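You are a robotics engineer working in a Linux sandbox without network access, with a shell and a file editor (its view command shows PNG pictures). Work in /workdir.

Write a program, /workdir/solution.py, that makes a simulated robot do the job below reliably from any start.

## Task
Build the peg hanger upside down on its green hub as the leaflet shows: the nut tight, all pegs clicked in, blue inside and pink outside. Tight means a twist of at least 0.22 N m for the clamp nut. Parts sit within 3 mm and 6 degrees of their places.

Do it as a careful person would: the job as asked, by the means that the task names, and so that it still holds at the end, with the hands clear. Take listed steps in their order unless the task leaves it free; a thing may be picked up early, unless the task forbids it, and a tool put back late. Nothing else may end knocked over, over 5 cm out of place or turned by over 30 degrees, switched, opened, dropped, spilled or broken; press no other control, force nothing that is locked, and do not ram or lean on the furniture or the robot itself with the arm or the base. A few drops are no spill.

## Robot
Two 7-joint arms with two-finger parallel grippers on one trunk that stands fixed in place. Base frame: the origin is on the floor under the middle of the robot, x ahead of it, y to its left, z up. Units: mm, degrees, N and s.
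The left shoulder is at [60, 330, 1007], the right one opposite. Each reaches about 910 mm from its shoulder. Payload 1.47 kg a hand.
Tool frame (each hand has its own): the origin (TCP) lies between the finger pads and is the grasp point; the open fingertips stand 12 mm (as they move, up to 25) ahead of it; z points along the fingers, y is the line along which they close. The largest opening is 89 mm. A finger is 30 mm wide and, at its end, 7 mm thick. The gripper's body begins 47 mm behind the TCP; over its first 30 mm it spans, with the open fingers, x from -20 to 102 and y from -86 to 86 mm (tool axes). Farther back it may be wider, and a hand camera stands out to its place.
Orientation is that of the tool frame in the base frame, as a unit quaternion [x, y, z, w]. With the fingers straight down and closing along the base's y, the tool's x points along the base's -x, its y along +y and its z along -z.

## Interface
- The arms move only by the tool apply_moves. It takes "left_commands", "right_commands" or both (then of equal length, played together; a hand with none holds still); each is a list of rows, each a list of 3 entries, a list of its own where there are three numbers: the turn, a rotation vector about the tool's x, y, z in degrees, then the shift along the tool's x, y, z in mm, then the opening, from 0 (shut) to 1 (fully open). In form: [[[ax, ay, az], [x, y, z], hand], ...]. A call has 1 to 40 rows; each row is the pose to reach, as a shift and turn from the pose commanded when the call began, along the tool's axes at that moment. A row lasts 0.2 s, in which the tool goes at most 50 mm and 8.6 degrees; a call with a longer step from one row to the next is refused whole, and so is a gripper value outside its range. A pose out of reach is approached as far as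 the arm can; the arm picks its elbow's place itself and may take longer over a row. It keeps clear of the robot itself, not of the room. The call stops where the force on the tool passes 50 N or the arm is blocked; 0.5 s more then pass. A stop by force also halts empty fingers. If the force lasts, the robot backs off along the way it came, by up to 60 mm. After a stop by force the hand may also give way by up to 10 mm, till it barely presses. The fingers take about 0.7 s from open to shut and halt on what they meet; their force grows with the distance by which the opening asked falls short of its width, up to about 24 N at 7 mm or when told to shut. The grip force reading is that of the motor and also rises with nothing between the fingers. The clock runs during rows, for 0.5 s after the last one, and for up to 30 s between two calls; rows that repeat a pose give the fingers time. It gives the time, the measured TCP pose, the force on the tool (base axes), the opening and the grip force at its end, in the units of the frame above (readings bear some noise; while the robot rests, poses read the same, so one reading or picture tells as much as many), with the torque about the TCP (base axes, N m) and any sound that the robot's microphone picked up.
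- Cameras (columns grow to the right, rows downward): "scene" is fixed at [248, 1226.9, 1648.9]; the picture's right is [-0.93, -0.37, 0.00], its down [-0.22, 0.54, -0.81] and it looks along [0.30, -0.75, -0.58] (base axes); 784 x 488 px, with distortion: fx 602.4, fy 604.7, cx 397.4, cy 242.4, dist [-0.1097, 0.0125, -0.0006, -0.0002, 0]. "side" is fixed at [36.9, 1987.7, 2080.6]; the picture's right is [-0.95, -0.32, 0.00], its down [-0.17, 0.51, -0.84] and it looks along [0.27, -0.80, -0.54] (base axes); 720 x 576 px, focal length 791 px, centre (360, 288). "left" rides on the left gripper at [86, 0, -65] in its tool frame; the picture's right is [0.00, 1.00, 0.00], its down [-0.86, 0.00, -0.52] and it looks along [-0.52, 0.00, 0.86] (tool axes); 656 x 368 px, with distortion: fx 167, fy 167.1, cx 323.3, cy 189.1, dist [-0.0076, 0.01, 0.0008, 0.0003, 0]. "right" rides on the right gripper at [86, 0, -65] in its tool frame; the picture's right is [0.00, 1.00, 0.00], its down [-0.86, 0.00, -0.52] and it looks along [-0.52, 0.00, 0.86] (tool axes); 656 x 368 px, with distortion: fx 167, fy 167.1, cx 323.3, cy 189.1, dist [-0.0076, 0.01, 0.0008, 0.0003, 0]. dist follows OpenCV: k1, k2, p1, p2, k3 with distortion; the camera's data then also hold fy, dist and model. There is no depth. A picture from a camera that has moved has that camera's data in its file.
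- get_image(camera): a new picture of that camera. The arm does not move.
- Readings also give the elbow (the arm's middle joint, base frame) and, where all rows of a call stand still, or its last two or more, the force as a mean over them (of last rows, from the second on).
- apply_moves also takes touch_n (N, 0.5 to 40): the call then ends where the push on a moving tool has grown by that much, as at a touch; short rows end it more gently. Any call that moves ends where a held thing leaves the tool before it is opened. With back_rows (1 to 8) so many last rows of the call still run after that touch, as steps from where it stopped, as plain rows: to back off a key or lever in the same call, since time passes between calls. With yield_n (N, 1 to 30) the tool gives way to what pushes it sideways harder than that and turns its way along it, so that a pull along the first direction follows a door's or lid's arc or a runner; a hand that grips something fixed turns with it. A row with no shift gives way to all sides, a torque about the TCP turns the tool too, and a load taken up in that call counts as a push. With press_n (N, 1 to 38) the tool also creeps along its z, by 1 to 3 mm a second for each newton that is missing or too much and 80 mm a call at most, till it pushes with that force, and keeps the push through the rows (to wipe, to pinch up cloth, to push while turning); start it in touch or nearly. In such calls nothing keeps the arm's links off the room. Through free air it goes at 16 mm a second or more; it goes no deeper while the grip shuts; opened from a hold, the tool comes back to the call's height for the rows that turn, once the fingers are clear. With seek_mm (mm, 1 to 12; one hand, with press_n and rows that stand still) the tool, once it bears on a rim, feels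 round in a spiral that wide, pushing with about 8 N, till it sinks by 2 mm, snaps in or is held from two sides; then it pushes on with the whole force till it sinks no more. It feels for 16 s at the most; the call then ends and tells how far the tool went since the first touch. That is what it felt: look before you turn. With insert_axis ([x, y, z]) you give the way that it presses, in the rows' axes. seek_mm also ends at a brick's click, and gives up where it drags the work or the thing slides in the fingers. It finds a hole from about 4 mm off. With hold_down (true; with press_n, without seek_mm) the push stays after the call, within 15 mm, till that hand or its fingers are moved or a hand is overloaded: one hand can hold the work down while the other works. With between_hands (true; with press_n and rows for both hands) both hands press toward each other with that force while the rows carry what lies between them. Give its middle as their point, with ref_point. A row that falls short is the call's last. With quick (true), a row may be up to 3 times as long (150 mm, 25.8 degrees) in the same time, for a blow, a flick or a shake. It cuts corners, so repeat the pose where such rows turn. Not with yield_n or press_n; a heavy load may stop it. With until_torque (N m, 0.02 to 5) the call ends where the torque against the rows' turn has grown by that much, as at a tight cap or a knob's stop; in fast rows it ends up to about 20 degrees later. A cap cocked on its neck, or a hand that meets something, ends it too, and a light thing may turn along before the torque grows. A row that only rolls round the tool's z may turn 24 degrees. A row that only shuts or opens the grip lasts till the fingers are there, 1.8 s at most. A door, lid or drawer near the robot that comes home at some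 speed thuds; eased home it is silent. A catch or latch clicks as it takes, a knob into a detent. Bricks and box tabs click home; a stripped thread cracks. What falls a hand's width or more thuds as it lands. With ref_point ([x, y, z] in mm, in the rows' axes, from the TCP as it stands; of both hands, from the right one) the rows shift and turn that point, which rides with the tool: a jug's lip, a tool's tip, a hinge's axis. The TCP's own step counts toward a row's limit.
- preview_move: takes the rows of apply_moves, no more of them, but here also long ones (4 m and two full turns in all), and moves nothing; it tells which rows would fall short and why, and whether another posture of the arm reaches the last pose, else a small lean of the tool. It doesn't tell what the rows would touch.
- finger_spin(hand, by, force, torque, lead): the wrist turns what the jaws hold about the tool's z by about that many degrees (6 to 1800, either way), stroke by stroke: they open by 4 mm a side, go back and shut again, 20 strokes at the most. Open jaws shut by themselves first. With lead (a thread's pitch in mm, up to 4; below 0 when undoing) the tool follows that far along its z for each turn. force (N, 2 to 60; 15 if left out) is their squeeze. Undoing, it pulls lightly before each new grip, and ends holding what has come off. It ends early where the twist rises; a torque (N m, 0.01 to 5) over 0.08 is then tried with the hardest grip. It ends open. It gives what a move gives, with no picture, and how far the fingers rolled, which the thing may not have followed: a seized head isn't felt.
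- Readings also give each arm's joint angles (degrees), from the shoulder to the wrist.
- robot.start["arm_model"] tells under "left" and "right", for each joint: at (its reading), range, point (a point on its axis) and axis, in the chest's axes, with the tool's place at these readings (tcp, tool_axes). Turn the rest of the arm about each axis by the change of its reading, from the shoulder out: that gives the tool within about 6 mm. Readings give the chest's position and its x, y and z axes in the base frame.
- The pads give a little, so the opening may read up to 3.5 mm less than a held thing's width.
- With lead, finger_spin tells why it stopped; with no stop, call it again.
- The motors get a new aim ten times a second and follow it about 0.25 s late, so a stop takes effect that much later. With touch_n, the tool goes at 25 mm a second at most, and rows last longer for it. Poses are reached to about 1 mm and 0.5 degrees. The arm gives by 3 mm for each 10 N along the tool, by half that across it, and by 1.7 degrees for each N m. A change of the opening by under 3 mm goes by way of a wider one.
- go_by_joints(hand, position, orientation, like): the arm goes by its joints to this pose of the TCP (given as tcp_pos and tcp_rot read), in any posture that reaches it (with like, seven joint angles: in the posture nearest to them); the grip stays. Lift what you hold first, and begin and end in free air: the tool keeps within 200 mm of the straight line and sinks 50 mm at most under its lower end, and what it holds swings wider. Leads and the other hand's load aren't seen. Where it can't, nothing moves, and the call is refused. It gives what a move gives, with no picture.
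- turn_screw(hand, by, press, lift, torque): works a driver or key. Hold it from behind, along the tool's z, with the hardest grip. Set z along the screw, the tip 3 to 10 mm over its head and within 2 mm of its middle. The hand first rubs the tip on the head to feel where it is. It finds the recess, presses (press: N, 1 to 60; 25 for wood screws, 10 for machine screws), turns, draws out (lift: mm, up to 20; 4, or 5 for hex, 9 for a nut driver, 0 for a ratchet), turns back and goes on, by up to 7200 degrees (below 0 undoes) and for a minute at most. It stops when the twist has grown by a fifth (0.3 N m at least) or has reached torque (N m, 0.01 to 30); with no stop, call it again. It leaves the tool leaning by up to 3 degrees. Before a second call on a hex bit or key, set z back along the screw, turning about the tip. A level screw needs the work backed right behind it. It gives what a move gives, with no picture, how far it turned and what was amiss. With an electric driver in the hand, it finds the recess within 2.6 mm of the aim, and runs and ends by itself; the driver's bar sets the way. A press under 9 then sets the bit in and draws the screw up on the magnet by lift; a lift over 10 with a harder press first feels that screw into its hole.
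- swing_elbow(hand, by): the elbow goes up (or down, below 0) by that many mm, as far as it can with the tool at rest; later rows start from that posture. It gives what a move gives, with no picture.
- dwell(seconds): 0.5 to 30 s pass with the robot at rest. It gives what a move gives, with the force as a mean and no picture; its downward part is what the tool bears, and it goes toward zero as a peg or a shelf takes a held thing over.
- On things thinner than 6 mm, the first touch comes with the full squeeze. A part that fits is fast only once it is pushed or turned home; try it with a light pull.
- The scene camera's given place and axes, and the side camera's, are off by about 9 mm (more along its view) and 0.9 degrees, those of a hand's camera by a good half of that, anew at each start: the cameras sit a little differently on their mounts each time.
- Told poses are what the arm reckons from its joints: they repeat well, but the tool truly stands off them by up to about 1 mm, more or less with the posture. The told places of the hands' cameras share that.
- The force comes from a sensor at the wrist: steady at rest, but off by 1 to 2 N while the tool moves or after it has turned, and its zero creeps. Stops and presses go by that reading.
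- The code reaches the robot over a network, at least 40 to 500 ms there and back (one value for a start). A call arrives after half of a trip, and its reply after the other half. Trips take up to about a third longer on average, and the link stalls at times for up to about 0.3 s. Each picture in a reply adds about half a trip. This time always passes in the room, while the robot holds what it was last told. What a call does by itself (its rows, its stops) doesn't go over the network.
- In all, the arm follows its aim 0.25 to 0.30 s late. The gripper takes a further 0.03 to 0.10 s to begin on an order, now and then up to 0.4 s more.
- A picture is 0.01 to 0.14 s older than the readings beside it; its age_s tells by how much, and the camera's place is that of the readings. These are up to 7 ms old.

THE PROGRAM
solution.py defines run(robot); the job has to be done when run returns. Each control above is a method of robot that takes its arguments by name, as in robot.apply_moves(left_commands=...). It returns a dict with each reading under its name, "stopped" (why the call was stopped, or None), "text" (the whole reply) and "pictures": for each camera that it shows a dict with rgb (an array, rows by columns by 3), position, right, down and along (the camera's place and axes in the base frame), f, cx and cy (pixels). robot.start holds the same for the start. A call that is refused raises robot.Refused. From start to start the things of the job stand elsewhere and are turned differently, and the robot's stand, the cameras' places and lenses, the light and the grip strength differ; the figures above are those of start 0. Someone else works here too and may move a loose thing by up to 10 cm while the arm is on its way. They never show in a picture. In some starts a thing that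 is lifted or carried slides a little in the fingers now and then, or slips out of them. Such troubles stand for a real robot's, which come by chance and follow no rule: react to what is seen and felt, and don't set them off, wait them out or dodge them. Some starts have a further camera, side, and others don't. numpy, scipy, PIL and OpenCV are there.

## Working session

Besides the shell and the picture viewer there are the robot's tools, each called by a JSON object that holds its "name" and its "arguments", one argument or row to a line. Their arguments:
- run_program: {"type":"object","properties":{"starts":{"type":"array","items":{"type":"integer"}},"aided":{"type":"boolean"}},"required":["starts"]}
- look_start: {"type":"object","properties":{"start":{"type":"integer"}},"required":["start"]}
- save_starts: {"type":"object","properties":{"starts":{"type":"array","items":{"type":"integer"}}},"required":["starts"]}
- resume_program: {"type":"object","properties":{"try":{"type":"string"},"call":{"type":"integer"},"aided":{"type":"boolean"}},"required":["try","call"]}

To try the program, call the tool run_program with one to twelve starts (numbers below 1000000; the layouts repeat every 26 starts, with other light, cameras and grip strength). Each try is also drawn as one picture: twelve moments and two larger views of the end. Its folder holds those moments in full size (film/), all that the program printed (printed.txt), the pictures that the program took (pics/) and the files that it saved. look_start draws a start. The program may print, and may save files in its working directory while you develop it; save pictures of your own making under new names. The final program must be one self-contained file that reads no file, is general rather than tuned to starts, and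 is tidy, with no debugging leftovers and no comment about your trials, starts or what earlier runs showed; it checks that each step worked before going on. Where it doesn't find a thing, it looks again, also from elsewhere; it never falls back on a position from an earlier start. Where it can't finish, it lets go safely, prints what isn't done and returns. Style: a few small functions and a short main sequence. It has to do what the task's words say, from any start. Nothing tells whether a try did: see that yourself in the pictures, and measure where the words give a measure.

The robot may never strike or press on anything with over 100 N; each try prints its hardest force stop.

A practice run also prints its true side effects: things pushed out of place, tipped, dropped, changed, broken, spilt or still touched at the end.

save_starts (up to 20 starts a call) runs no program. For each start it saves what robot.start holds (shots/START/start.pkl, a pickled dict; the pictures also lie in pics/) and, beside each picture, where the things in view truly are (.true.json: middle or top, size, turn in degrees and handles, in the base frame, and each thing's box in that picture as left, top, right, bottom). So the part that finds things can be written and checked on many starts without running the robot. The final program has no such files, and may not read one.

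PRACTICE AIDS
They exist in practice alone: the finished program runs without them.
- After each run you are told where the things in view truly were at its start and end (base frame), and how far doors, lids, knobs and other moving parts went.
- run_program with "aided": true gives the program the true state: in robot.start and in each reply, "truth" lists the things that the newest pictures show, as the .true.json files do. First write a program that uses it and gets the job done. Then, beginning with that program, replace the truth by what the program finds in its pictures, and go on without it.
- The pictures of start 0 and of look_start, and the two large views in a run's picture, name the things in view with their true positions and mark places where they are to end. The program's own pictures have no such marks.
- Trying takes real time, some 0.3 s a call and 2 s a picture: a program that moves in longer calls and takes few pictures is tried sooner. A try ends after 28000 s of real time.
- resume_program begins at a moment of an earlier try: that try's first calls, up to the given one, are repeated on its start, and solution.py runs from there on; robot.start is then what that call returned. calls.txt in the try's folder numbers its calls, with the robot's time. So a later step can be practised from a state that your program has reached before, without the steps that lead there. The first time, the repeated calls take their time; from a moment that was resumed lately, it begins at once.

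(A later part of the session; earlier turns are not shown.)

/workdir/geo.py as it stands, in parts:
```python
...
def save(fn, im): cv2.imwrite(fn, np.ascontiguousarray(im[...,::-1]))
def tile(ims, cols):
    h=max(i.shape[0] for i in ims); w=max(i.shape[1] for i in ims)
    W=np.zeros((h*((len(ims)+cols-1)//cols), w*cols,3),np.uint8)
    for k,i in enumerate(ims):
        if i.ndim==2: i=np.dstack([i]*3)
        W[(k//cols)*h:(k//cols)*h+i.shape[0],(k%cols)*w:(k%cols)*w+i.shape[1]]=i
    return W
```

{"name": "run_program", "arguments": {
  "starts": [0,3,7,11,12,22],
  "aided": true
}}

```text
start 0: the program ran to its end; ended at 119 s after 58 calls; force stops 0; side effects: none; picture: runs/005_start0/film.png
truly, at the start (base frame, mm): hanger arm middle [537.0, 418.0, 727.0], turned 44.0 degrees; hanger arm middle [597.0, 323.0, 727.0], turned 175.0 degrees; hanger arm middle [500.0, 210.0, 727.0], turned 75.0 degrees; hanger arm middle [718.0, 401.0, 727.0], turned 175.0 degrees; hanger arm middle [779.0, 285.0, 727.0], turned 51.0 degrees; swivel peg middle [532.0, -185.0, 767.0], turned 0.0 degrees; swivel peg middle [580.0, -185.0, 767.0], turned 0.0 degrees; swivel peg middle [628.0, -245.0, 767.0], turned 0.0 degrees; swivel peg middle [676.0, -185.0, 767.0], turned 0.0 degrees; swivel peg middle [532.0, -245.0, 767.0], turned 0.0 degrees; swivel peg middle [724.0, -245.0, 767.0], turned 0.0 degrees; swivel peg middle [628.0, -185.0, 767.0], turned 0.0 degrees; swivel peg middle [724.0, -185.0, 767.0], turned 0.0 degrees; swivel peg middle [676.0, -245.0, 767.0], turned 0.0 degrees; swivel peg middle [580.0, -245.0, 767.0], turned 0.0 degrees; clamp nut middle [588.0, -83.0, 731.0], turned 47.0 degrees
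truly, at the end (base frame, mm): hanger arm middle [537.0, 418.0, 727.0], turned 44.0 degrees; hanger arm middle [597.0, 323.0, 727.0], turned 175.0 degrees; hanger arm middle [500.0, 210.0, 727.0], turned 75.0 degrees; hanger arm middle [718.0, 401.0, 727.0], turned 175.0 degrees; hanger arm middle [779.0, 285.0, 727.0], turned 51.0 degrees; swivel peg middle [532.0, -185.0, 767.0], turned 0.0 degrees; swivel peg middle [580.0, -185.0, 767.0], turned 0.0 degrees; swivel peg middle [628.0, -245.0, 767.0], turned 0.0 degrees; swivel peg middle [676.0, -185.0, 767.0], turned 0.0 degrees; swivel peg middle [532.0, -245.0, 767.0], turned 0.0 degrees; swivel peg middle [724.0, -245.0, 767.0], turned 0.0 degrees; swivel peg middle [628.0, -185.0, 767.0], turned 0.0 degrees; swivel peg middle [724.0, -185.0, 767.0], turned 0.0 degrees; swivel peg middle [676.0, -245.0, 767.0], turned 0.0 degrees; swivel peg middle [580.0, -245.0, 767.0], turned 0.0 degrees; clamp nut middle [588.0, -83.0, 731.0], turned 47.0 degrees
9.   0.] [0.] -> [ 0.2  0.4 -0.1] [-26.3, 12.1, 38.7, 120.9, -13.7, 30.3, 9.4] 48.7
right [ 601. -192.  903.] [ 14.  14.   0. 113.  -1.  43. -86.] [0.] -> [-0.1  0.2 -0.4] [-35.9, 23.4, 55.3, 111.9, -27.6, 47.3, -67.9] 52.9
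right [ 613. -247.  903.] [  8.  14.   0. 113.   1.  43.  86.] [0.] -> [ 0.7 -0.4  0.1] [-15.2, 15.4, 25.1, 113.1, -8.6, 43.1, 92.7] 59.4
right [ 400 -400 1050] [-12. -26.   0. 128.   0.  78. -12.] [0.] -> [ 0.4 -0.1 -0.3] [-22.6, -26.3, 8.9, 128.2, 3.8, 77.7, -15.4] 63.3
left [ 540.  330. 1000.] [ -0. -18.   0. 142.   0.  25.  -0.] [0.] -> [-0.1  0.3 -0.7] [-6.4, -17.7, 6.4, 142.1, 4.0, 24.6, -2.6] 65.7
left [ 540.   50. 1000.] [ 35.  -0.   0. 122. -30.  36.  55.] [0.] -> [ 0.5 -0.3  2. ] [-1.5, -0.7, 36.0, 121.6, -28.9, 36.1, 54.9] 68.8
left [621. 108. 955.] [ 22.  11.   0. 115.   0.  29.   0.] [0.] -> [-0.1  0.3 -0.4] [-10.9, 13.0, 33.8, 114.8, -13.7, 29.8, 9.1] 71.3
left [630.  96. 890.] [  22.   32.    0.   85.    0.   62. -139.] [0.] -> [-0.5 -0.1  0.1] [-14.6, 44.5, 52.8, 83.3, -36.0, 70.3, -118.8] 76.8
left [642.  98. 872.] [ 22.  35.   0.  83.   0.  61. -70.] [0.] -> [ 0.1 -0.1  0. ] [-6.6, 42.3, 39.9, 82.0, -28.1, 65.9, -54.6] 80.5
left [644.  99. 872.] [22. 36.  0. 83.  0. 62.  0.] [0.] -> [-0.1 -0.1 -0.3] [2.7, 38.5, 26.0, 82.3, -18.0, 63.3, 10.5] 84.1
left [643. 101. 872.] [21. 35.  0. 83.  0. 61. 70.] [0.] -> [-0.2  0.3  0.3] [10.5, 36.4, 14.6, 82.8, -9.7, 62.2, 75.5] 87.8
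left [636. 111. 890.] [ 21.  32.   0.  85.   0.  62. 139.] [0.] -> [ 0.7  0.1 -0.4] [19.6, 32.3, 1.5, 85.4, -0.7, 62.1, 139.2] 91.5
left [597. 136. 882.] [ 20.  12.   0. 131.   5.   7.  94.] [0.] -> [-0.9 -0.6  0.6] [11.4, 11.8, 8.0, 130.8, -4.2, 7.5, 101.3] 94.6
left [601. 116. 849.] [ 22.  18.   0. 132.   0.  -6.   0.] [0.] -> [ 0.6 -0.  -0.8] [7.2, 19.9, 7.5, 127.6, -49.7, -2.7, 42.3] 99.2
left [602. 116. 908.] [ 22.  10.   0. 131.  -0.   4.   0.] [0.] -> [ 0.  -0.1  0.2] [-12.6, 12.7, 31.1, 129.1, -31.9, 6.1, 25.1] 101.2
left [580. 368. 895.] [ -4.   3.   0. 137.   0.  15.   0.] [0.] -> [ 0.3  0.5 -0. ] [-36.2, 3.3, 31.6, 136.8, -5.1, 15.3, 3.9] 103.8
left [599. 413. 881.] [ -9.  19.   0. 107.   0.  54.  85.] [0.] -> [-0.1 -0.6 -0.4] [-25.3, 20.5, 18.5, 106.2, -7.9, 54.8, 90.7] 108.1
left [605. 327. 881.] [  0.  19.   0. 107.   0.  54. -85.] [0.] -> [-0.   0.1  0.2] [-44.1, 28.3, 51.0, 106.0, -25.7, 57.7, -67.9] 114.6
left [ 400  400 1050] [-12. -26.   0. 128.   0.  78. -12.] [0.] -> [0.7 0.2 1.2] [-62.3, -34.9, 38.2, 126.8, 21.0, 82.4, -32.5] 118.7

start 3: the program ran to its end; ended at 111 s after 58 calls; force stops 0; side effects: none; picture: runs/005_start3/film.png
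truly, at the start (base frame, mm): hanger arm middle [339.0, 467.0, 727.0], turned 19.0 degrees; hanger arm middle [399.0, 168.0, 727.0], turned 178.0 degrees; hanger arm middle [380.0, 262.0, 727.0], turned -6.0 degrees; hanger arm middle [562.0, 181.0, 727.0], turned 37.0 degrees; hanger arm middle [491.0, 327.0, 727.0], turned -97.0 degrees; swivel peg middle [332.0, -235.0, 767.0], turned 0.0 degrees; swivel peg middle [380.0, -235.0, 767.0], turned 0.0 degrees; swivel peg middle [428.0, -295.0, 767.0], turned 0.0 degrees; swivel peg middle [476.0, -235.0, 767.0], turned 0.0 degrees; swivel peg middle [332.0, -295.0, 767.0], turned 0.0 degrees; swivel peg middle [524.0, -295.0, 767.0], turned 0.0 degrees; swivel peg middle [428.0, -235.0, 767.0], turned 0.0 degrees; swivel peg middle [524.0, -235.0, 767.0], turned 0.0 degrees; swivel peg middle [476.0, -295.0, 767.0], turned 0.0 degrees; swivel peg middle [380.0, -295.0, 767.0], turned 0.0 degrees; clamp nut middle [693.0, 9.0, 731.0], turned -32.0 degrees
truly, at the end (base frame, mm): hanger arm middle [339.0, 467.0, 727.0], turned 19.0 degrees; hanger arm middle [399.0, 168.0, 727.0], turned 178.0 degrees; hanger arm middle [380.0, 262.0, 727.0], turned -6.0 degrees; hanger arm middle [562.0, 181.0, 727.0], turned 37.0 degrees; hanger arm middle [491.0, 327.0, 727.0], turned -97.0 degrees; swivel peg middle [332.0, -235.0, 767.0], turned 0.0 degrees; swivel peg middle [380.0, -235.0, 767.0], turned 0.0 degrees; swivel peg middle [428.0, -295.0, 767.0], turned 0.0 degrees; swivel peg middle [476.0, -235.0, 767.0], turned 0.0 degrees; swivel peg middle [332.0, -295.0, 767.0], turned 0.0 degrees; swivel peg middle [524.0, -295.0, 767.0], turned 0.0 degrees; swivel peg middle [428.0, -235.0, 767.0], turned 0.0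 degrees; swivel peg middle [524.0, -235.0, 767.0], turned 0.0 degrees; swivel peg middle [476.0, -295.0, 767.0], turned 0.0 degrees; swivel peg middle [380.0, -295.0, 767.0], turned 0.0 degrees; clamp nut middle [693.0, 9.0, 731.0], turned -32.0 degrees
.  -0.3] [-113.2, 53.6, 124.0, 156.6, -60.5, 53.0, 42.9] 45.2
right [ 402. -241.  903.] [ 15. -25.   0. 155.  -1.  40. -84.] [0.] -> [ 0.1 -0.3 -0.2] [-93.9, 60.6, 116.4, 149.7, -61.3, 70.1, -39.0] 49.1
right [ 412. -296.  903.] [  5. -25.   0. 155.   1.  40.  84.] [0.] -> [ 0.1 -0.7 -0.1] [-124.5, 37.2, 129.9, 152.6, -37.5, 49.0, 113.4] 55.3
right [ 400 -400 1050] [-12. -26.   0. 128.   0.  78. -12.] [0.] -> [-0.2  1.1  0.7] [-112.8, 54.1, 129.7, 124.6, -38.9, 95.4, 27.7] 58.8
left [ 540.  330. 1000.] [  0. -18.   0. 142.  -0.  25.   0.] [0.] -> [-0.9  0.6 -0.1] [-6.4, -17.9, 6.4, 142.0, 4.5, 25.0, -3.4] 61.0
left [ 540.   50. 1000.] [ 35.  -0.   0. 122. -30.  36.  55.] [0.] -> [ 1.1 -0.1  0.8] [-1.5, -0.4, 36.0, 121.4, -28.8, 36.3, 54.5] 63.8
left [424.  63. 955.] [ 36. -17.   0. 146.  -0.  26.   0.] [0.] -> [ 0.1  0.3 -0.4] [15.8, -18.3, 20.9, 146.2, 13.4, 26.4, -9.6] 66.3
left [430.  49. 890.] [  37.    4.    0.  125.    0.   50. -139.] [0.] -> [ 0.2 -0.4  0.4] [24.1, 4.5, 13.3, 125.2, -1.3, 50.3, -138.1] 71.4
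left [441.  48. 872.] [ 36.   8.   0. 124.   0.  48. -70.] [0.] -> [ 0.2  0.3 -0.3] [26.9, 8.0, 9.8, 124.0, -1.9, 48.3, -68.4] 74.8
left [444.  49. 872.] [ 36.   8.   0. 124.   0.  48.   0.] [0.] -> [-0.7 -0.   0.3] [30.8, 8.0, 5.6, 123.8, -0.9, 48.4, 0.5] 78.2
left [444.  51. 872.] [ 36.   8.   0. 124.   0.  48.  70.] [0.] -> [ 0.2 -0.7 -0.1] [34.6, 7.8, 1.4, 124.1, -0.1, 48.1, 69.6] 81.5
left [439.  62. 890.] [ 35.   4.   0. 125.   0.  50. 139.] [0.] -> [ 0.1  0.6 -0.4] [37.2, 4.5, -2.0, 125.2, 0.0, 50.4, 139.2] 84.9
left [407.  97. 882.] [ 35. -14.   0. 161.   9.   3.  90.] [0.] -> [-0.1 -0.2  0.1] [39.2, -14.5, -5.3, 161.3, 3.8, 3.2, 93.6] 87.8
left [407.  76. 849.] [ 36.  -3.   0. 163.   0. -15.  -0.] [0.] -> [ 0.2  0.2 -0.3] [2.4, -3.6, 29.8, 162.9, -14.7, -15.4, 11.7] 91.9
left [407.  76. 909.] [ 36. -17.   0. 162.   0.  -0.  -0.] [0.] -> [ 0.  -0.2  0. ] [50.5, -16.9, -22.3, 159.4, -39.0, 1.9, 29.3] 93.8
left [379. 321. 895.] [  2. -43.   0. 175.  -0.  23.   0.] [0.] -> [ 0.  -0.3  0.6] [23.5, -46.2, -30.9, 172.2, -41.5, 29.8, 27.2] 96.5
left [403. 363. 881.] [ -6. -17.   0. 150.   0.  47.  83.] [0.] -> [0.  0.4 0.4] [18.8, -18.8, -24.4, 149.5, -10.4, 48.0, 91.1] 100.4
left [401. 277. 881.] [  9. -17.   0. 150.   0.  47. -83.] [0.] -> [-0.1 -0.1 -0.4] [56.1, -24.2, -46.6, 148.7, -23.0, 50.9, -64.4] 106.8
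left [ 400  400 1050] [-12. -26.   0. 128.   0.  78. -12.] [0.] -> [ 0.4  1.3 -0.5] [29.6, -31.3, -32.3, 127.1, -15.9, 80.5, 3.6] 110.7

start 7: the program ran to its end; ended at 122 s after 58 calls; force stops 0; side effects: none; picture: runs/005_start7/film.png
truly, at the start (base frame, mm): hanger arm middle [608.0, 346.0, 727.0], turned -7.0 degrees; hanger arm middle [869.0, 300.0, 727.0], turned 87.0 degrees; hanger arm middle [611.0, 167.0, 727.0], turned -60.0 degrees; hanger arm middle [732.0, 339.0, 727.0], turned 91.0 degrees; hanger arm middle [806.0, 216.0, 727.0], turned 77.0 degrees; swivel peg middle [582.0, -285.0, 767.0], turned 0.0 degrees; swivel peg middle [630.0, -285.0, 767.0], turned 0.0 degrees; swivel peg middle [678.0, -345.0, 767.0], turned 0.0 degrees; swivel peg middle [726.0, -285.0, 767.0], turned 0.0 degrees; swivel peg middle [582.0, -345.0, 767.0], turned 0.0 degrees; swivel peg middle [774.0, -345.0, 767.0], turned 0.0 degrees; swivel peg middle [678.0, -285.0, 767.0], turned 0.0 degrees; swivel peg middle [774.0, -285.0, 767.0], turned 0.0 degrees; swivel peg middle [726.0, -345.0, 767.0], turned 0.0 degrees; swivel peg middle [630.0, -345.0, 767.0], turned 0.0 degrees; clamp nut middle [573.0, 21.0, 731.0], turned 97.0 degrees
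truly, at the end (base frame, mm): hanger arm middle [608.0, 346.0, 727.0], turned -7.0 degrees; hanger arm middle [869.0, 300.0, 727.0], turned 87.0 degrees; hanger arm middle [611.0, 167.0, 727.0], turned -60.0 degrees; hanger arm middle [732.0, 339.0, 727.0], turned 91.0 degrees; hanger arm middle [806.0, 216.0, 727.0], turned 77.0 degrees; swivel peg middle [582.0, -285.0, 767.0], turned 0.0 degrees; swivel peg middle [630.0, -285.0, 767.0], turned 0.0 degrees; swivel peg middle [678.0, -345.0, 767.0], turned 0.0 degrees; swivel peg middle [726.0, -285.0, 767.0], turned 0.0 degrees; swivel peg middle [582.0, -345.0, 767.0], turned 0.0 degrees; swivel peg middle [774.0, -345.0, 767.0], turned 0.0 degrees; swivel peg middle [678.0, -285.0, 767.0], turned 0.0 degrees; swivel peg middle [774.0, -285.0, 767.0], turned 0.0 degrees; swivel peg middle [726.0, -345.0, 767.0], turned 0.0 degrees; swivel peg middle [630.0, -345.0, 767.0], turned 0.0 degrees; clamp nut middle [573.0, 21.0, 731.0], turned 97.0 degrees
  32.  -0.] [0.] -> [-1.1 -0.6  0.5] [-31.1, 18.9, 34.6, 112.1, -18.7, 33.0, 12.5] 49.2
right [ 656. -288.  903.] [  4.  21.   0. 104.  -1.  46. -87.] [0.] -> [-0.   0.4 -0.3] [-38.4, 30.0, 50.1, 102.3, -30.9, 50.8, -67.0] 53.6
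right [ 657. -343.  903.] [ -1.  21.   0. 104.   1.  46.  87.] [0.] -> [-0.3 -0.3  0. ] [-18.2, 21.9, 18.8, 103.2, -8.6, 46.3, 92.5] 60.2
right [ 400 -400 1050] [-12. -26.   0. 128.  -0.  78. -12.] [0.] -> [-0.1  0.3 -0.1] [-26.2, -26.4, 11.6, 128.0, 5.4, 78.0, -16.5] 64.4
left [ 540.  330. 1000.] [ -0. -18.   0. 142.   0.  25.  -0.] [0.] -> [-0.4  0.2 -1.2] [-6.9, -17.7, 7.0, 142.0, 4.2, 24.8, -3.1] 66.8
left [ 540.   50. 1000.] [ 35.  -1.   0. 122. -30.  36.  55.] [0.] -> [-0.1 -0.1  0.2] [-2.2, -0.5, 36.8, 121.5, -29.3, 36.4, 55.0] 70.0
left [672.  10. 955.] [28. 27.  0. 92. -0. 36.  0.] [0.] -> [ 0.4 -0.   0.1] [-3.8, 33.2, 39.5, 90.3, -31.4, 40.7, 18.7] 72.7
left [672.   1. 888.] [  28.   47.    0.   63.   -0.   65. -139.] [0.] -> [-0.3 -0.2  0.1] [1.0, 58.4, 54.1, 60.6, -46.0, 75.0, -120.7] 78.3
left [686.   1. 872.] [ 28.  51.   0.  58.  -0.  66. -70.] [0.] -> [-0.6 -0.1 -0. ] [6.0, 58.1, 44.1, 57.3, -39.1, 71.8, -53.8] 82.1
left [688.   2. 872.] [28. 51.  0. 58. -0. 66.  0.] [0.] -> [ 0.9 -0.2 -0.2] [10.3, 56.6, 35.0, 55.3, -30.6, 70.8, 12.0] 85.9
left [687.   5. 872.] [27. 51.  0. 58.  0. 66. 70.] [0.] -> [-0.  -0.2  0.3] [14.2, 53.2, 25.1, 58.1, -21.7, 67.5, 78.9] 89.7
left [680.  15. 888.] [ 27.  47.   0.  63.   0.  65. 139.] [0.] -> [-0.2  0.1 -0.4] [19.8, 47.1, 12.1, 63.1, -9.7, 65.6, 143.7] 93.5
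left [651.  41. 882.] [ 26.  25.   0. 110.   3.  14.  96.] [0.] -> [-0.1  0.   0.4] [6.4, 27.1, 19.8, 109.4, -22.2, 15.9, 114.1] 96.7
left [653.  20. 849.] [ 28.  31.   0. 112.   0.   3.  -0.] [0.] -> [-0.4  0.2 -0.2] [-0.7, 35.3, 27.1, 106.4, -57.6, 11.3, 43.9] 101.3
left [653.  20. 909.] [ 28.  24.   0. 111.  -1.  11.   1.] [0.] -> [-0.1  0.3  0.3] [-7.5, 29.9, 36.5, 107.1, -47.5, 17.7, 34.3] 103.5
left [630. 272. 895.] [  6.  11.   0. 126.   0.  18.  -0.] [0.] -> [ 1.  -0.1  0.6] [-37.9, 15.9, 43.4, 124.3, -27.4, 20.7, 19.8] 106.1
left [656. 313. 881.] [ 2. 29.  0. 92. -0. 59. 86.] [0.] -> [-0.4 -0.1 -0.2] [-19.3, 31.3, 26.0, 92.1, -15.1, 60.1, 95.0] 110.5
left [648. 227. 881.] [ 10.  29.   0.  92.  -0.  59. -86.] [0.] -> [ 0.5 -0.2 -0. ] [-32.6, 43.8, 57.6, 90.1, -39.0, 68.0, -62.5] 117.2
left [ 400  400 1050] [-12. -26.   0. 128.  -0.  78. -12.] [0.] -> [ 0.1 -0.8  1.1] [-69.9, -39.1, 42.8, 126.5, 25.2, 84.6, -36.7] 121.5

start 11: the program ran to its end; ended at 113 s after 58 calls; force stops 0; side effects: none; picture: runs/005_start11/film.png
truly, at the start (base frame, mm): hanger arm middle [497.0, 388.0, 727.0], turned 91.0 degrees; hanger arm middle [713.0, 118.0, 727.0], turned -166.0 degrees; hanger arm middle [590.0, 267.0, 727.0], turned -13.0 degrees; hanger arm middle [832.0, 352.0, 727.0], turned 91.0 degrees; hanger arm middle [802.0, 235.0, 727.0], turned 174.0 degrees; swivel peg middle [582.0, -285.0, 767.0], turned 0.0 degrees; swivel peg middle [630.0, -285.0, 767.0], turned 0.0 degrees; swivel peg middle [678.0, -345.0, 767.0], turned 0.0 degrees; swivel peg middle [726.0, -285.0, 767.0], turned 0.0 degrees; swivel peg middle [582.0, -345.0, 767.0], turned 0.0 degrees; swivel peg middle [774.0, -345.0, 767.0], turned 0.0 degrees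; swivel peg middle [678.0, -285.0, 767.0], turned 0.0 degrees; swivel peg middle [774.0, -285.0, 767.0], turned 0.0 degrees; swivel peg middle [726.0, -345.0, 767.0], turned 0.0 degrees; swivel peg middle [630.0, -345.0, 767.0], turned 0.0 degrees; clamp nut middle [659.0, -468.0, 731.0], turned -142.0 degrees
truly, at the end (base frame, mm): hanger arm middle [497.0, 388.0, 727.0], turned 91.0 degrees; hanger arm middle [713.0, 118.0, 727.0], turned -166.0 degrees; hanger arm middle [590.0, 267.0, 727.0], turned -13.0 degrees; hanger arm middle [832.0, 352.0, 727.0], turned 91.0 degrees; hanger arm middle [802.0, 235.0, 727.0], turned 174.0 degrees; swivel peg middle [582.0, -285.0, 767.0], turned 0.0 degrees; swivel peg middle [630.0, -285.0, 767.0], turned 0.0 degrees; swivel peg middle [678.0, -345.0, 767.0], turned 0.0 degrees; swivel peg middle [726.0, -285.0, 767.0], turned 0.0 degrees; swivel peg middle [582.0, -345.0, 767.0], turned 0.0 degrees; swivel peg middle [774.0, -345.0, 767.0], turned 0.0 degrees; swivel peg middle [678.0, -285.0, 767.0], turned 0.0 degrees; swivel peg middle [774.0, -285.0, 767.0], turned 0.0 degrees; swivel peg middle [726.0, -345.0, 767.0], turned 0.0 degrees; swivel peg middle [630.0, -345.0, 767.0], turned 0.0 degrees; clamp nut middle [659.0, -468.0, 731.0], turned -142.0 degrees
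.  -0.  32.   0.] [0.] -> [1.  0.2 0.3] [-30.6, 19.3, 34.1, 111.6, -18.4, 33.1, 12.2] 45.9
right [ 656. -288.  903.] [  4.  21.   0. 103.  -1.  46. -87.] [0.] -> [-0.2 -0.  -0.3] [-38.9, 30.6, 50.9, 101.8, -31.5, 51.6, -66.7] 50.0
right [ 657. -343.  903.] [ -1.  21.   0. 103.   1.  46.  87.] [0.] -> [ 0.2 -0.   0.4] [-19.1, 21.9, 19.9, 103.5, -9.6, 45.9, 93.5] 56.2
right [ 400 -400 1050] [-12. -26.   0. 128.   0.  78. -12.] [0.] -> [ 0.  -0.7 -0.4] [-27.0, -26.4, 12.3, 128.0, 5.4, 78.0, -17.1] 60.1
left [ 540.  330. 1000.] [  0. -18.   0. 142.  -0.  25.   0.] [0.] -> [ 0.1 -0.7  0.2] [-5.1, -17.8, 5.3, 142.1, 2.7, 24.4, -1.6] 62.4
left [ 540.   50. 1000.] [ 35.  -0.   0. 122. -30.  36.  55.] [0.] -> [-0.7  0.6  0.6] [-0.4, -0.8, 34.8, 121.9, -28.8, 36.0, 54.4] 65.3
left [672.  10. 955.] [28. 27.  0. 92.  0. 36. -0.] [0.] -> [ 0.6 -0.2 -0.1] [-3.6, 33.0, 39.0, 90.5, -30.8, 40.2, 18.5] 67.6
left [672.   1. 888.] [  28.   47.    0.   63.   -0.   65. -139.] [0.] -> [-0.4 -0.3 -0.2] [1.2, 58.4, 53.8, 60.3, -45.8, 75.1, -120.7] 72.9
left [686.   1. 872.] [ 28.  51.   0.  58.  -0.  66. -70.] [0.] -> [-0.   0.   0.3] [6.2, 58.5, 44.2, 56.5, -39.1, 72.4, -54.5] 76.4
left [688.   2. 872.] [28. 51.  0. 57.  0. 66. -0.] [0.] -> [-0.1 -0.1  0.4] [9.7, 56.0, 35.4, 56.7, -30.8, 70.0, 12.4] 79.9
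left [687.   5. 872.] [27. 51.  0. 58.  0. 66. 70.] [0.] -> [-0.1 -0.1 -0.1] [15.5, 53.0, 22.6, 57.7, -19.6, 67.6, 78.3] 83.3
left [680.  15. 888.] [ 27.  47.   0.  63.   0.  65. 139.] [0.] -> [ 0.4  0.2 -0.3] [19.7, 47.5, 12.5, 62.4, -10.1, 66.1, 144.0] 86.9
left [651.  41. 882.] [ 26.  25.   0. 110.   3.  14.  96.] [0.] -> [-0.3  0.1 -0.6] [7.9, 26.9, 18.2, 109.7, -20.0, 15.2, 112.3] 89.8
left [653.  20. 849.] [ 28.  31.   0. 112.   0.   3.  -0.] [0.] -> [ 0.1 -0.1  0.4] [-0.5, 35.3, 26.9, 106.3, -57.1, 11.3, 43.3] 94.1
left [653.  20. 910.] [ 28.  24.   0. 110.  -1.  11.   1.] [0.] -> [-0.1  0.   0.2] [-7.2, 29.9, 36.2, 107.0, -47.1, 17.7, 33.8] 96.0
left [630. 272. 895.] [  6.  11.   0. 126.   0.  18.  -0.] [0.] -> [ 0.  -0.2 -0.1] [-37.2, 15.7, 42.7, 124.5, -26.8, 20.5, 19.6] 98.5
left [656. 313. 881.] [ 2. 29.  0. 92.  0. 59. 86.] [0.] -> [-0.3  0.  -0.3] [-17.6, 30.6, 23.8, 92.5, -13.8, 59.4, 94.2] 102.6
left [648. 227. 881.] [ 10.  29.   0.  92.   0.  59. -86.] [0.] -> [ 1.   0.2 -0.2] [-31.6, 43.5, 56.4, 89.5, -37.9, 68.3, -63.3] 108.8
left [ 400  400 1050] [-12. -26.   0. 128.  -0.  78. -12.] [0.] -> [ 0.  -0.4 -0.4] [-69.6, -39.0, 42.7, 126.7, 25.2, 84.4, -36.8] 112.9

start 12: the program ran to its end; ended at 121 s after 58 calls; force stops 0; side effects: none; picture: runs/005_start12/film.png
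truly, at the start (base frame, mm): hanger arm middle [476.0, 253.0, 727.0], turned 97.0 degrees; hanger arm middle [733.0, 113.0, 727.0], turned 76.0 degrees; hanger arm middle [471.0, 489.0, 727.0], turned -102.0 degrees; hanger arm middle [609.0, 190.0, 727.0], turned -22.0 degrees; hanger arm middle [679.0, 347.0, 727.0], turned -44.0 degrees; swivel peg middle [532.0, -235.0, 767.0], turned 0.0 degrees; swivel peg middle [580.0, -235.0, 767.0], turned 0.0 degrees; swivel peg middle [628.0, -295.0, 767.0], turned 0.0 degrees; swivel peg middle [676.0, -235.0, 767.0], turned 0.0 degrees; swivel peg middle [532.0, -295.0, 767.0], turned 0.0 degrees; swivel peg middle [724.0, -295.0, 767.0], turned 0.0 degrees; swivel peg middle [628.0, -235.0, 767.0], turned 0.0 degrees; swivel peg middle [724.0, -235.0, 767.0], turned 0.0 degrees; swivel peg middle [676.0, -295.0, 767.0], turned 0.0 degrees; swivel peg middle [580.0, -295.0, 767.0], turned 0.0 degrees; clamp nut middle [615.0, -120.0, 731.0], turned 47.0 degrees
truly, at the end (base frame, mm): hanger arm middle [476.0, 253.0, 727.0], turned 97.0 degrees; hanger arm middle [733.0, 113.0, 727.0], turned 76.0 degrees; hanger arm middle [471.0, 489.0, 727.0], turned -102.0 degrees; hanger arm middle [609.0, 190.0, 727.0], turned -22.0 degrees; hanger arm middle [679.0, 347.0, 727.0], turned -44.0 degrees; swivel peg middle [532.0, -235.0, 767.0], turned 0.0 degrees; swivel peg middle [580.0, -235.0, 767.0], turned 0.0 degrees; swivel peg middle [628.0, -295.0, 767.0], turned 0.0 degrees; swivel peg middle [676.0, -235.0, 767.0], turned 0.0 degrees; swivel peg middle [532.0, -295.0, 767.0], turned 0.0 degrees; swivel peg middle [724.0, -295.0, 767.0], turned 0.0 degrees; swivel peg middle [628.0, -235.0, 767.0], turned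 0.0 degrees; swivel peg middle [724.0, -235.0, 767.0], turned 0.0 degrees; swivel peg middle [676.0, -295.0, 767.0], turned 0.0 degrees; swivel peg middle [580.0, -295.0, 767.0], turned 0.0 degrees; clamp nut middle [615.0, -120.0, 731.0], turned 47.0 degrees
 -0.  29.   0.] [0.] -> [-1.2 -0.6  0.9] [-31.3, 9.9, 38.4, 123.1, -12.1, 29.5, 8.7] 48.8
right [ 604. -240.  903.] [ 10.  13.   0. 115.  -1.  42. -86.] [0.] -> [0.4 0.1 0. ] [-38.3, 19.9, 51.6, 113.9, -22.6, 45.6, -71.1] 53.2
right [ 610. -295.  903.] [  3.  13.   0. 115.   1.  42.  86.] [0.] -> [0.3 0.3 0. ] [-18.6, 13.6, 23.2, 115.1, -7.0, 42.4, 91.5] 59.8
right [ 400 -400 1050] [-12. -26.   0. 128.  -0.  78. -12.] [0.] -> [-0.4  0.8  0.1] [-24.4, -26.3, 10.3, 127.9, 4.7, 78.1, -16.0] 63.9
left [ 540.  330. 1000.] [ -0. -18.   0. 142.   0.  25.  -0.] [0.] -> [0.  0.4 0.8] [-7.0, -17.9, 7.1, 142.2, 4.4, 24.4, -3.0] 66.3
left [ 540.   50. 1000.] [ 35.  -0.   0. 122. -30.  36.  55.] [0.] -> [-0.5  0.3 -0.5] [-2.7, -0.7, 37.1, 122.0, -28.8, 35.8, 54.4] 69.5
left [622.  60. 955.] [ 26.  14.   0. 110.  -0.  30.  -0.] [0.] -> [-0.2  0.  -0.4] [-9.1, 18.0, 37.4, 109.7, -20.1, 31.9, 13.7] 72.0
left [630.  47. 890.] [  26.   37.    0.   78.   -0.   65. -139.] [0.] -> [-0.2 -0.6  0. ] [-8.1, 49.9, 54.7, 75.9, -40.1, 74.3, -118.5] 77.6
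left [642.  48. 872.] [ 26.  40.   0.  76.  -0.  64. -70.] [0.] -> [-0.   0.6  0.5] [-1.6, 47.6, 42.6, 74.6, -32.1, 69.8, -53.4] 81.4
left [644.  49. 872.] [26. 40.  0. 75. -0. 65. -0.] [0.] -> [ 0.3 -0.1 -0.2] [5.3, 44.5, 31.0, 74.2, -23.0, 67.5, 12.0] 85.1
left [643.  51. 872.] [26. 40.  0. 76. -0. 64. 70.] [0.] -> [-0.1 -1.  -0.4] [13.7, 41.4, 17.4, 75.1, -12.4, 65.5, 76.2] 88.9
left [637.  61. 890.] [ 25.  37.   0.  78.  -0.  65. 139.] [0.] -> [ 0.1  0.6 -0.1] [20.8, 36.8, 5.8, 78.2, -3.9, 65.2, 141.4] 92.7
left [599.  90. 882.] [ 24.  15.   0. 126.   4.   9.  94.] [0.] -> [ 0.2  0.4 -0. ] [10.9, 15.3, 12.2, 126.3, -9.3, 8.6, 105.0] 95.8
left [602.  69. 849.] [ 26.  21.   0. 128.  -0.  -4.  -0.] [0.] -> [-0.7 -0.5  0.1] [5.7, 23.1, 14.0, 122.8, -53.3, 0.3, 44.5] 100.5
left [602.  68. 909.] [ 26.  13.   0. 127.   1.   5.  -1.] [0.] -> [-0.2 -0.1 -0.4] [-9.7, 16.5, 32.8, 124.4, -37.1, 8.4, 28.9] 102.6
left [579. 320. 895.] [  1.   3.   0. 137.  -0.  15.  -0.] [0.] -> [0.  0.2 1.1] [-37.0, 3.0, 37.6, 137.2, -6.0, 15.2, 4.5] 105.3
left [603. 363. 881.] [ -4.  19.   0. 107.  -0.  54.  85.] [0.] -> [ 0.6 -0.1  0.1] [-24.7, 20.7, 23.5, 106.8, -10.0, 54.5, 92.3] 109.6
left [601. 277. 881.] [  6.  19.   0. 107.  -0.  54. -85.] [0.] -> [ 0.   0.1 -0.4] [-42.8, 31.4, 56.6, 105.4, -30.2, 60.0, -65.1] 116.2
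left [ 400  400 1050] [-12. -26.   0. 128.  -0.  78. -12.] [0.] -> [ 0.8 -0.3  0.4] [-67.1, -37.0, 41.4, 126.4, 23.4, 83.8, -34.8] 120.6

start 22: the program ran to its end; ended at 134 s after 58 calls; force stops 0; side effects: none; picture: runs/005_start22/film.png
truly, at the start (base frame, mm): hanger arm middle [588.0, 280.0, 727.0], turned 49.0 degrees; hanger arm middle [708.0, 125.0, 727.0], turned -82.0 degrees; hanger arm middle [712.0, 340.0, 727.0], turned 80.0 degrees; hanger arm middle [815.0, 259.0, 727.0], turned -60.0 degrees; hanger arm middle [823.0, -139.0, 727.0], turned -124.0 degrees; swivel peg middle [582.0, -335.0, 767.0], turned 0.0 degrees; swivel peg middle [630.0, -335.0, 767.0], turned 0.0 degrees; swivel peg middle [678.0, -395.0, 767.0], turned 0.0 degrees; swivel peg middle [726.0, -335.0, 767.0], turned 0.0 degrees; swivel peg middle [582.0, -395.0, 767.0], turned 0.0 degrees; swivel peg middle [774.0, -395.0, 767.0], turned 0.0 degrees; swivel peg middle [678.0, -335.0, 767.0], turned 0.0 degrees; swivel peg middle [774.0, -335.0, 767.0], turned 0.0 degrees; swivel peg middle [726.0, -395.0, 767.0], turned 0.0 degrees; swivel peg middle [630.0, -395.0, 767.0], turned 0.0 degrees; clamp nut middle [544.0, -29.0, 731.0], turned -120.0 degrees
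truly, at the end (base frame, mm): hanger arm middle [588.0, 280.0, 727.0], turned 49.0 degrees; hanger arm middle [708.0, 125.0, 727.0], turned -82.0 degrees; hanger arm middle [712.0, 340.0, 727.0], turned 80.0 degrees; hanger arm middle [815.0, 259.0, 727.0], turned -60.0 degrees; hanger arm middle [823.0, -139.0, 727.0], turned -124.0 degrees; swivel peg middle [582.0, -335.0, 767.0], turned 0.0 degrees; swivel peg middle [630.0, -335.0, 767.0], turned 0.0 degrees; swivel peg middle [678.0, -395.0, 767.0], turned 0.0 degrees; swivel peg middle [726.0, -335.0, 767.0], turned 0.0 degrees; swivel peg middle [582.0, -395.0, 767.0], turned 0.0 degrees; swivel peg middle [774.0, -395.0, 767.0], turned 0.0 degrees; swivel peg middle [678.0, -335.0, 767.0], turned 0.0 degrees; swivel peg middle [774.0, -335.0, 767.0], turned 0.0 degrees; swivel peg middle [726.0, -395.0, 767.0], turned 0.0 degrees; swivel peg middle [630.0, -395.0, 767.0], turned 0.0 degrees; clamp nut middle [544.0, -29.0, 731.0], turned -120.0 degrees
   0.  32.  -0.] [0.] -> [0.1 0.3 1. ] [-30.9, 18.3, 29.6, 111.7, -16.4, 32.9, 11.5] 53.7
right [ 658. -336.  903.] [ -0.  21.   0. 103.  -1.  46. -87.] [0.] -> [ 0.4 -0.1  0. ] [-39.4, 28.3, 45.3, 102.1, -27.0, 49.9, -69.9] 58.4
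right [ 655. -392.  903.] [ -6.  21.   0. 103.   1.  46.  87.] [0.] -> [-0.7 -0.2  0. ] [-19.2, 21.5, 14.6, 103.3, -6.4, 46.1, 91.1] 65.5
right [ 400 -400 1050] [-12. -26.   0. 128.  -0.  78. -12.] [0.] -> [ 0.5  1.3 -0.3] [-24.0, -26.2, 10.2, 127.9, 4.4, 78.0, -15.4] 70.3
left [ 540.  330. 1000.] [  0. -18.   0. 142.  -0.  25.   0.] [0.] -> [ 0.  -0.2  0. ] [-6.2, -17.8, 6.3, 142.2, 3.7, 24.3, -2.7] 72.9
left [ 540.   50. 1000.] [ 35.  -0.   0. 122. -30.  36.  55.] [0.] -> [ 0.5 -0.1  0.7] [-1.5, -0.4, 35.9, 121.3, -28.5, 36.4, 54.2] 76.5
left [673. -38. 955.] [31. 32.  0. 84.  0. 39. -0.] [0.] -> [-0.3  0.6 -0.2] [1.6, 38.6, 40.1, 82.6, -34.2, 44.0, 18.9] 79.7
left [673. -48. 888.] [  32.   56.    0.   47.   -0.   72. -139.] [0.] -> [ 0.  -0.   0.2] [12.6, 64.7, 51.8, 44.2, -46.4, 80.5, -124.6] 85.7
left [680. -45. 871.] [ 31.  50.   0.  61.  -0.  59. -70.] [0.] -> [0.1 0.1 0.2] [8.2, 58.8, 45.6, 58.9, -42.5, 66.3, -53.0] 90.0
left [682. -44. 872.] [31. 51.  0. 60.  0. 59. -0.] [0.] -> [-0.3 -0.2  0.3] [11.7, 56.0, 36.9, 59.3, -34.0, 63.5, 14.1] 94.2
left [682. -42. 871.] [31. 50.  0. 61.  0. 59. 70.] [0.] -> [ 0.6  0.3 -0.3] [16.3, 53.5, 26.8, 59.7, -24.2, 61.5, 80.4] 98.4
left [681. -34. 888.] [ 30.  56.   0.  48.   0.  72. 139.] [0.] -> [-0.2  0.2  0. ] [24.4, 56.4, 13.6, 46.8, -11.8, 73.0, 143.7] 102.7
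left [653.  -7. 882.] [ 30.  30.   0. 104.   2.  17.  96.] [0.] -> [ 0.4  0.3 -0.4] [9.7, 31.7, 21.0, 102.6, -25.5, 18.8, 116.0] 106.2
left [654. -27. 849.] [ 31.  35.   0. 105.   0.   5.  -0.] [0.] -> [ 0.3 -0.3 -0.1] [1.4, 40.4, 30.9, 99.9, -57.6, 15.3, 41.4] 111.3
left [655. -28. 909.] [ 31.  28.   0. 104.   0.  13.  -0.] [0.] -> [-0.9 -0.3  0.3] [-3.6, 35.2, 38.3, 100.5, -49.3, 21.3, 33.9] 114.0
left [630. 224. 895.] [ 11.  12.   0. 124.   0.  19.  -0.] [0.] -> [ 0.6  0.5 -0.8] [-36.4, 18.7, 46.9, 122.6, -32.3, 21.7, 22.9] 116.8
left [660. 263. 881.] [ 6. 30.  0. 90.  0. 60. 86.] [0.] -> [ 0.2 -0.6  0.1] [-14.8, 33.2, 27.0, 89.4, -16.2, 61.4, 95.5] 121.6
left [644. 177. 881.] [ 15.  30.   0.  90.   0.  60. -86.] [0.] -> [ 0.6 -0.1 -0.4] [-27.0, 45.7, 58.2, 87.8, -40.8, 69.5, -62.3] 128.6
left [ 400  400 1050] [-12. -26.   0. 128.  -0.  78. -12.] [0.] -> [ 0.4 -0.1  1.9] [-70.9, -39.3, 43.3, 126.1, 25.7, 85.2, -37.2] 133.6
```

```bash
cd /workdir
python3 - <<'EOF'
from geo import *
ims=[]
for s in (3,7,11,22):
    L=pickle.load(open(f'runs/005_start{s}/left_log.pkl','rb')); R=pickle.load(open(f'runs/005_start{s}/right_log.pkl','rb'))
    ims+=[L[0]['pic']['rgb'][:330,60:600],R[1]['pic']['rgb'][:330,60:600],R[5]['pic']['rgb'][:330,60:600]]
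save('tmp/a.png',tile(ims,3))
EOF
```

```text
(no output)
```

View /workdir/tmp/a.png

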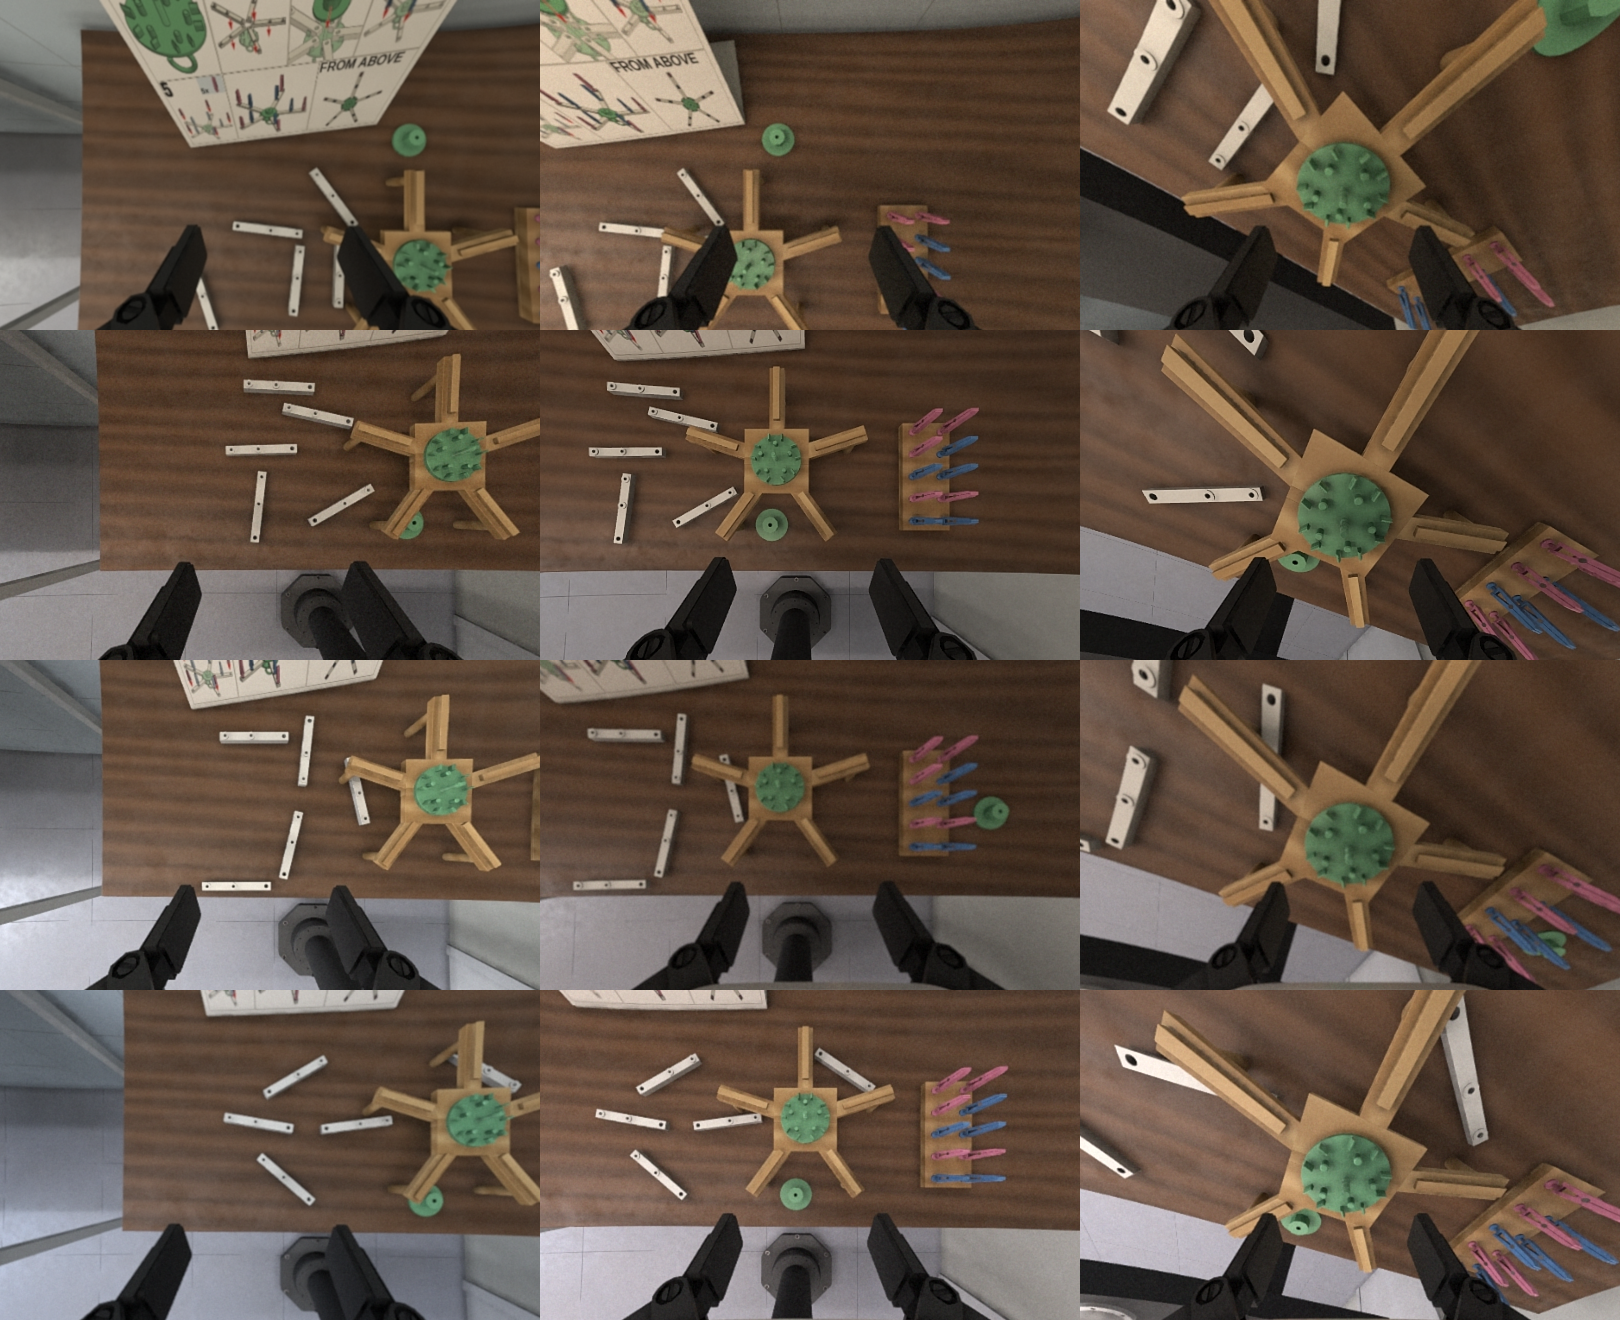

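```bash
cd /workdir; cat > t7.py <<'EOF'
from geo import *
import json,glob
np.set_printoptions(suppress=True,precision=2,linewidth=170)
def truth(s):
    th={}
    for f in glob.glob(f'shots/{s%26}/pics/*.true.json'):
        for t in json.load(open(f))['things']: th[(t['name'],tuple(t['centre']))]=t
    th=list(th.values())
    P=np.array([t['centre'] for t in th if t['name']=='swivel peg'])
    return th,np.r_[(P.min(0)+P.max(0))[:2]/2+[14,315],792]
if __name__=='__main__':
  ims=[]
  for s in range(26):
    st=pickle.load(open(f'shots/{s}/start.pkl','rb'))
    im=np.zeros((200,200,3),np.uint8)
    for n in ('left','right'):
        rgb=cv2.GaussianBlur(st['pictures'][n]['rgb'].astype(np.float32),(0,0),1.0)+4
        body=np.median(rgb[335:360,280:380].reshape(-1,3),0)
        l=np.log(rgb[:320]); u=l[...,1]-l[...,0]; v=l[...,2]-l[...,1]
        if s<8: print(s,n,body,np.log(body[1]/body[0]).round(2),np.log(body[2]/body[1]).round(2))
        i=np.clip(100-v*100,0,199).astype(int); j=np.clip(100+u*100,0,199).astype(int)
        im[i,j]=np.clip(rgb[:320]*1.4,0,255)
    im[::50,::4]=255; im[::4,::50]=255
    ims.append(im)
  save('tmp/a.png',tile(ims,7))
EOF
python3 t7.py
```

```text
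0 left [152.2  148.6  141.87] -0.02 -0.05
0 right [141.54 144.9  135.65] 0.02 -0.07
1 left [133.66 130.05 124.85] -0.03 -0.04
1 right [124.51 125.21 122.14] 0.01 -0.02
2 left [148.03 152.18 146.66] 0.03 -0.04
2 right [153.04 152.27 144.07] -0.01 -0.06
3 left [131.53 126.11 115.39] -0.04 -0.09
3 right [133.47 129.69 120.25] -0.03 -0.08
4 left [150.38 140.81 136.72] -0.07 -0.03
4 right [137.94 127.62 121.67] -0.08 -0.05
5 left [159.38 146.82 135.8 ] -0.08 -0.08
5 right [145.72 143.97 138.66] -0.01 -0.04
6 left [147.75 156.02 158.1 ] 0.05 0.01
6 right [155.73 156.46 153.64] 0.0 -0.02
7 left [176.78 163.09 145.4 ] -0.08 -0.11
7 right [105.2  104.46 101.32] -0.01 -0.03
```

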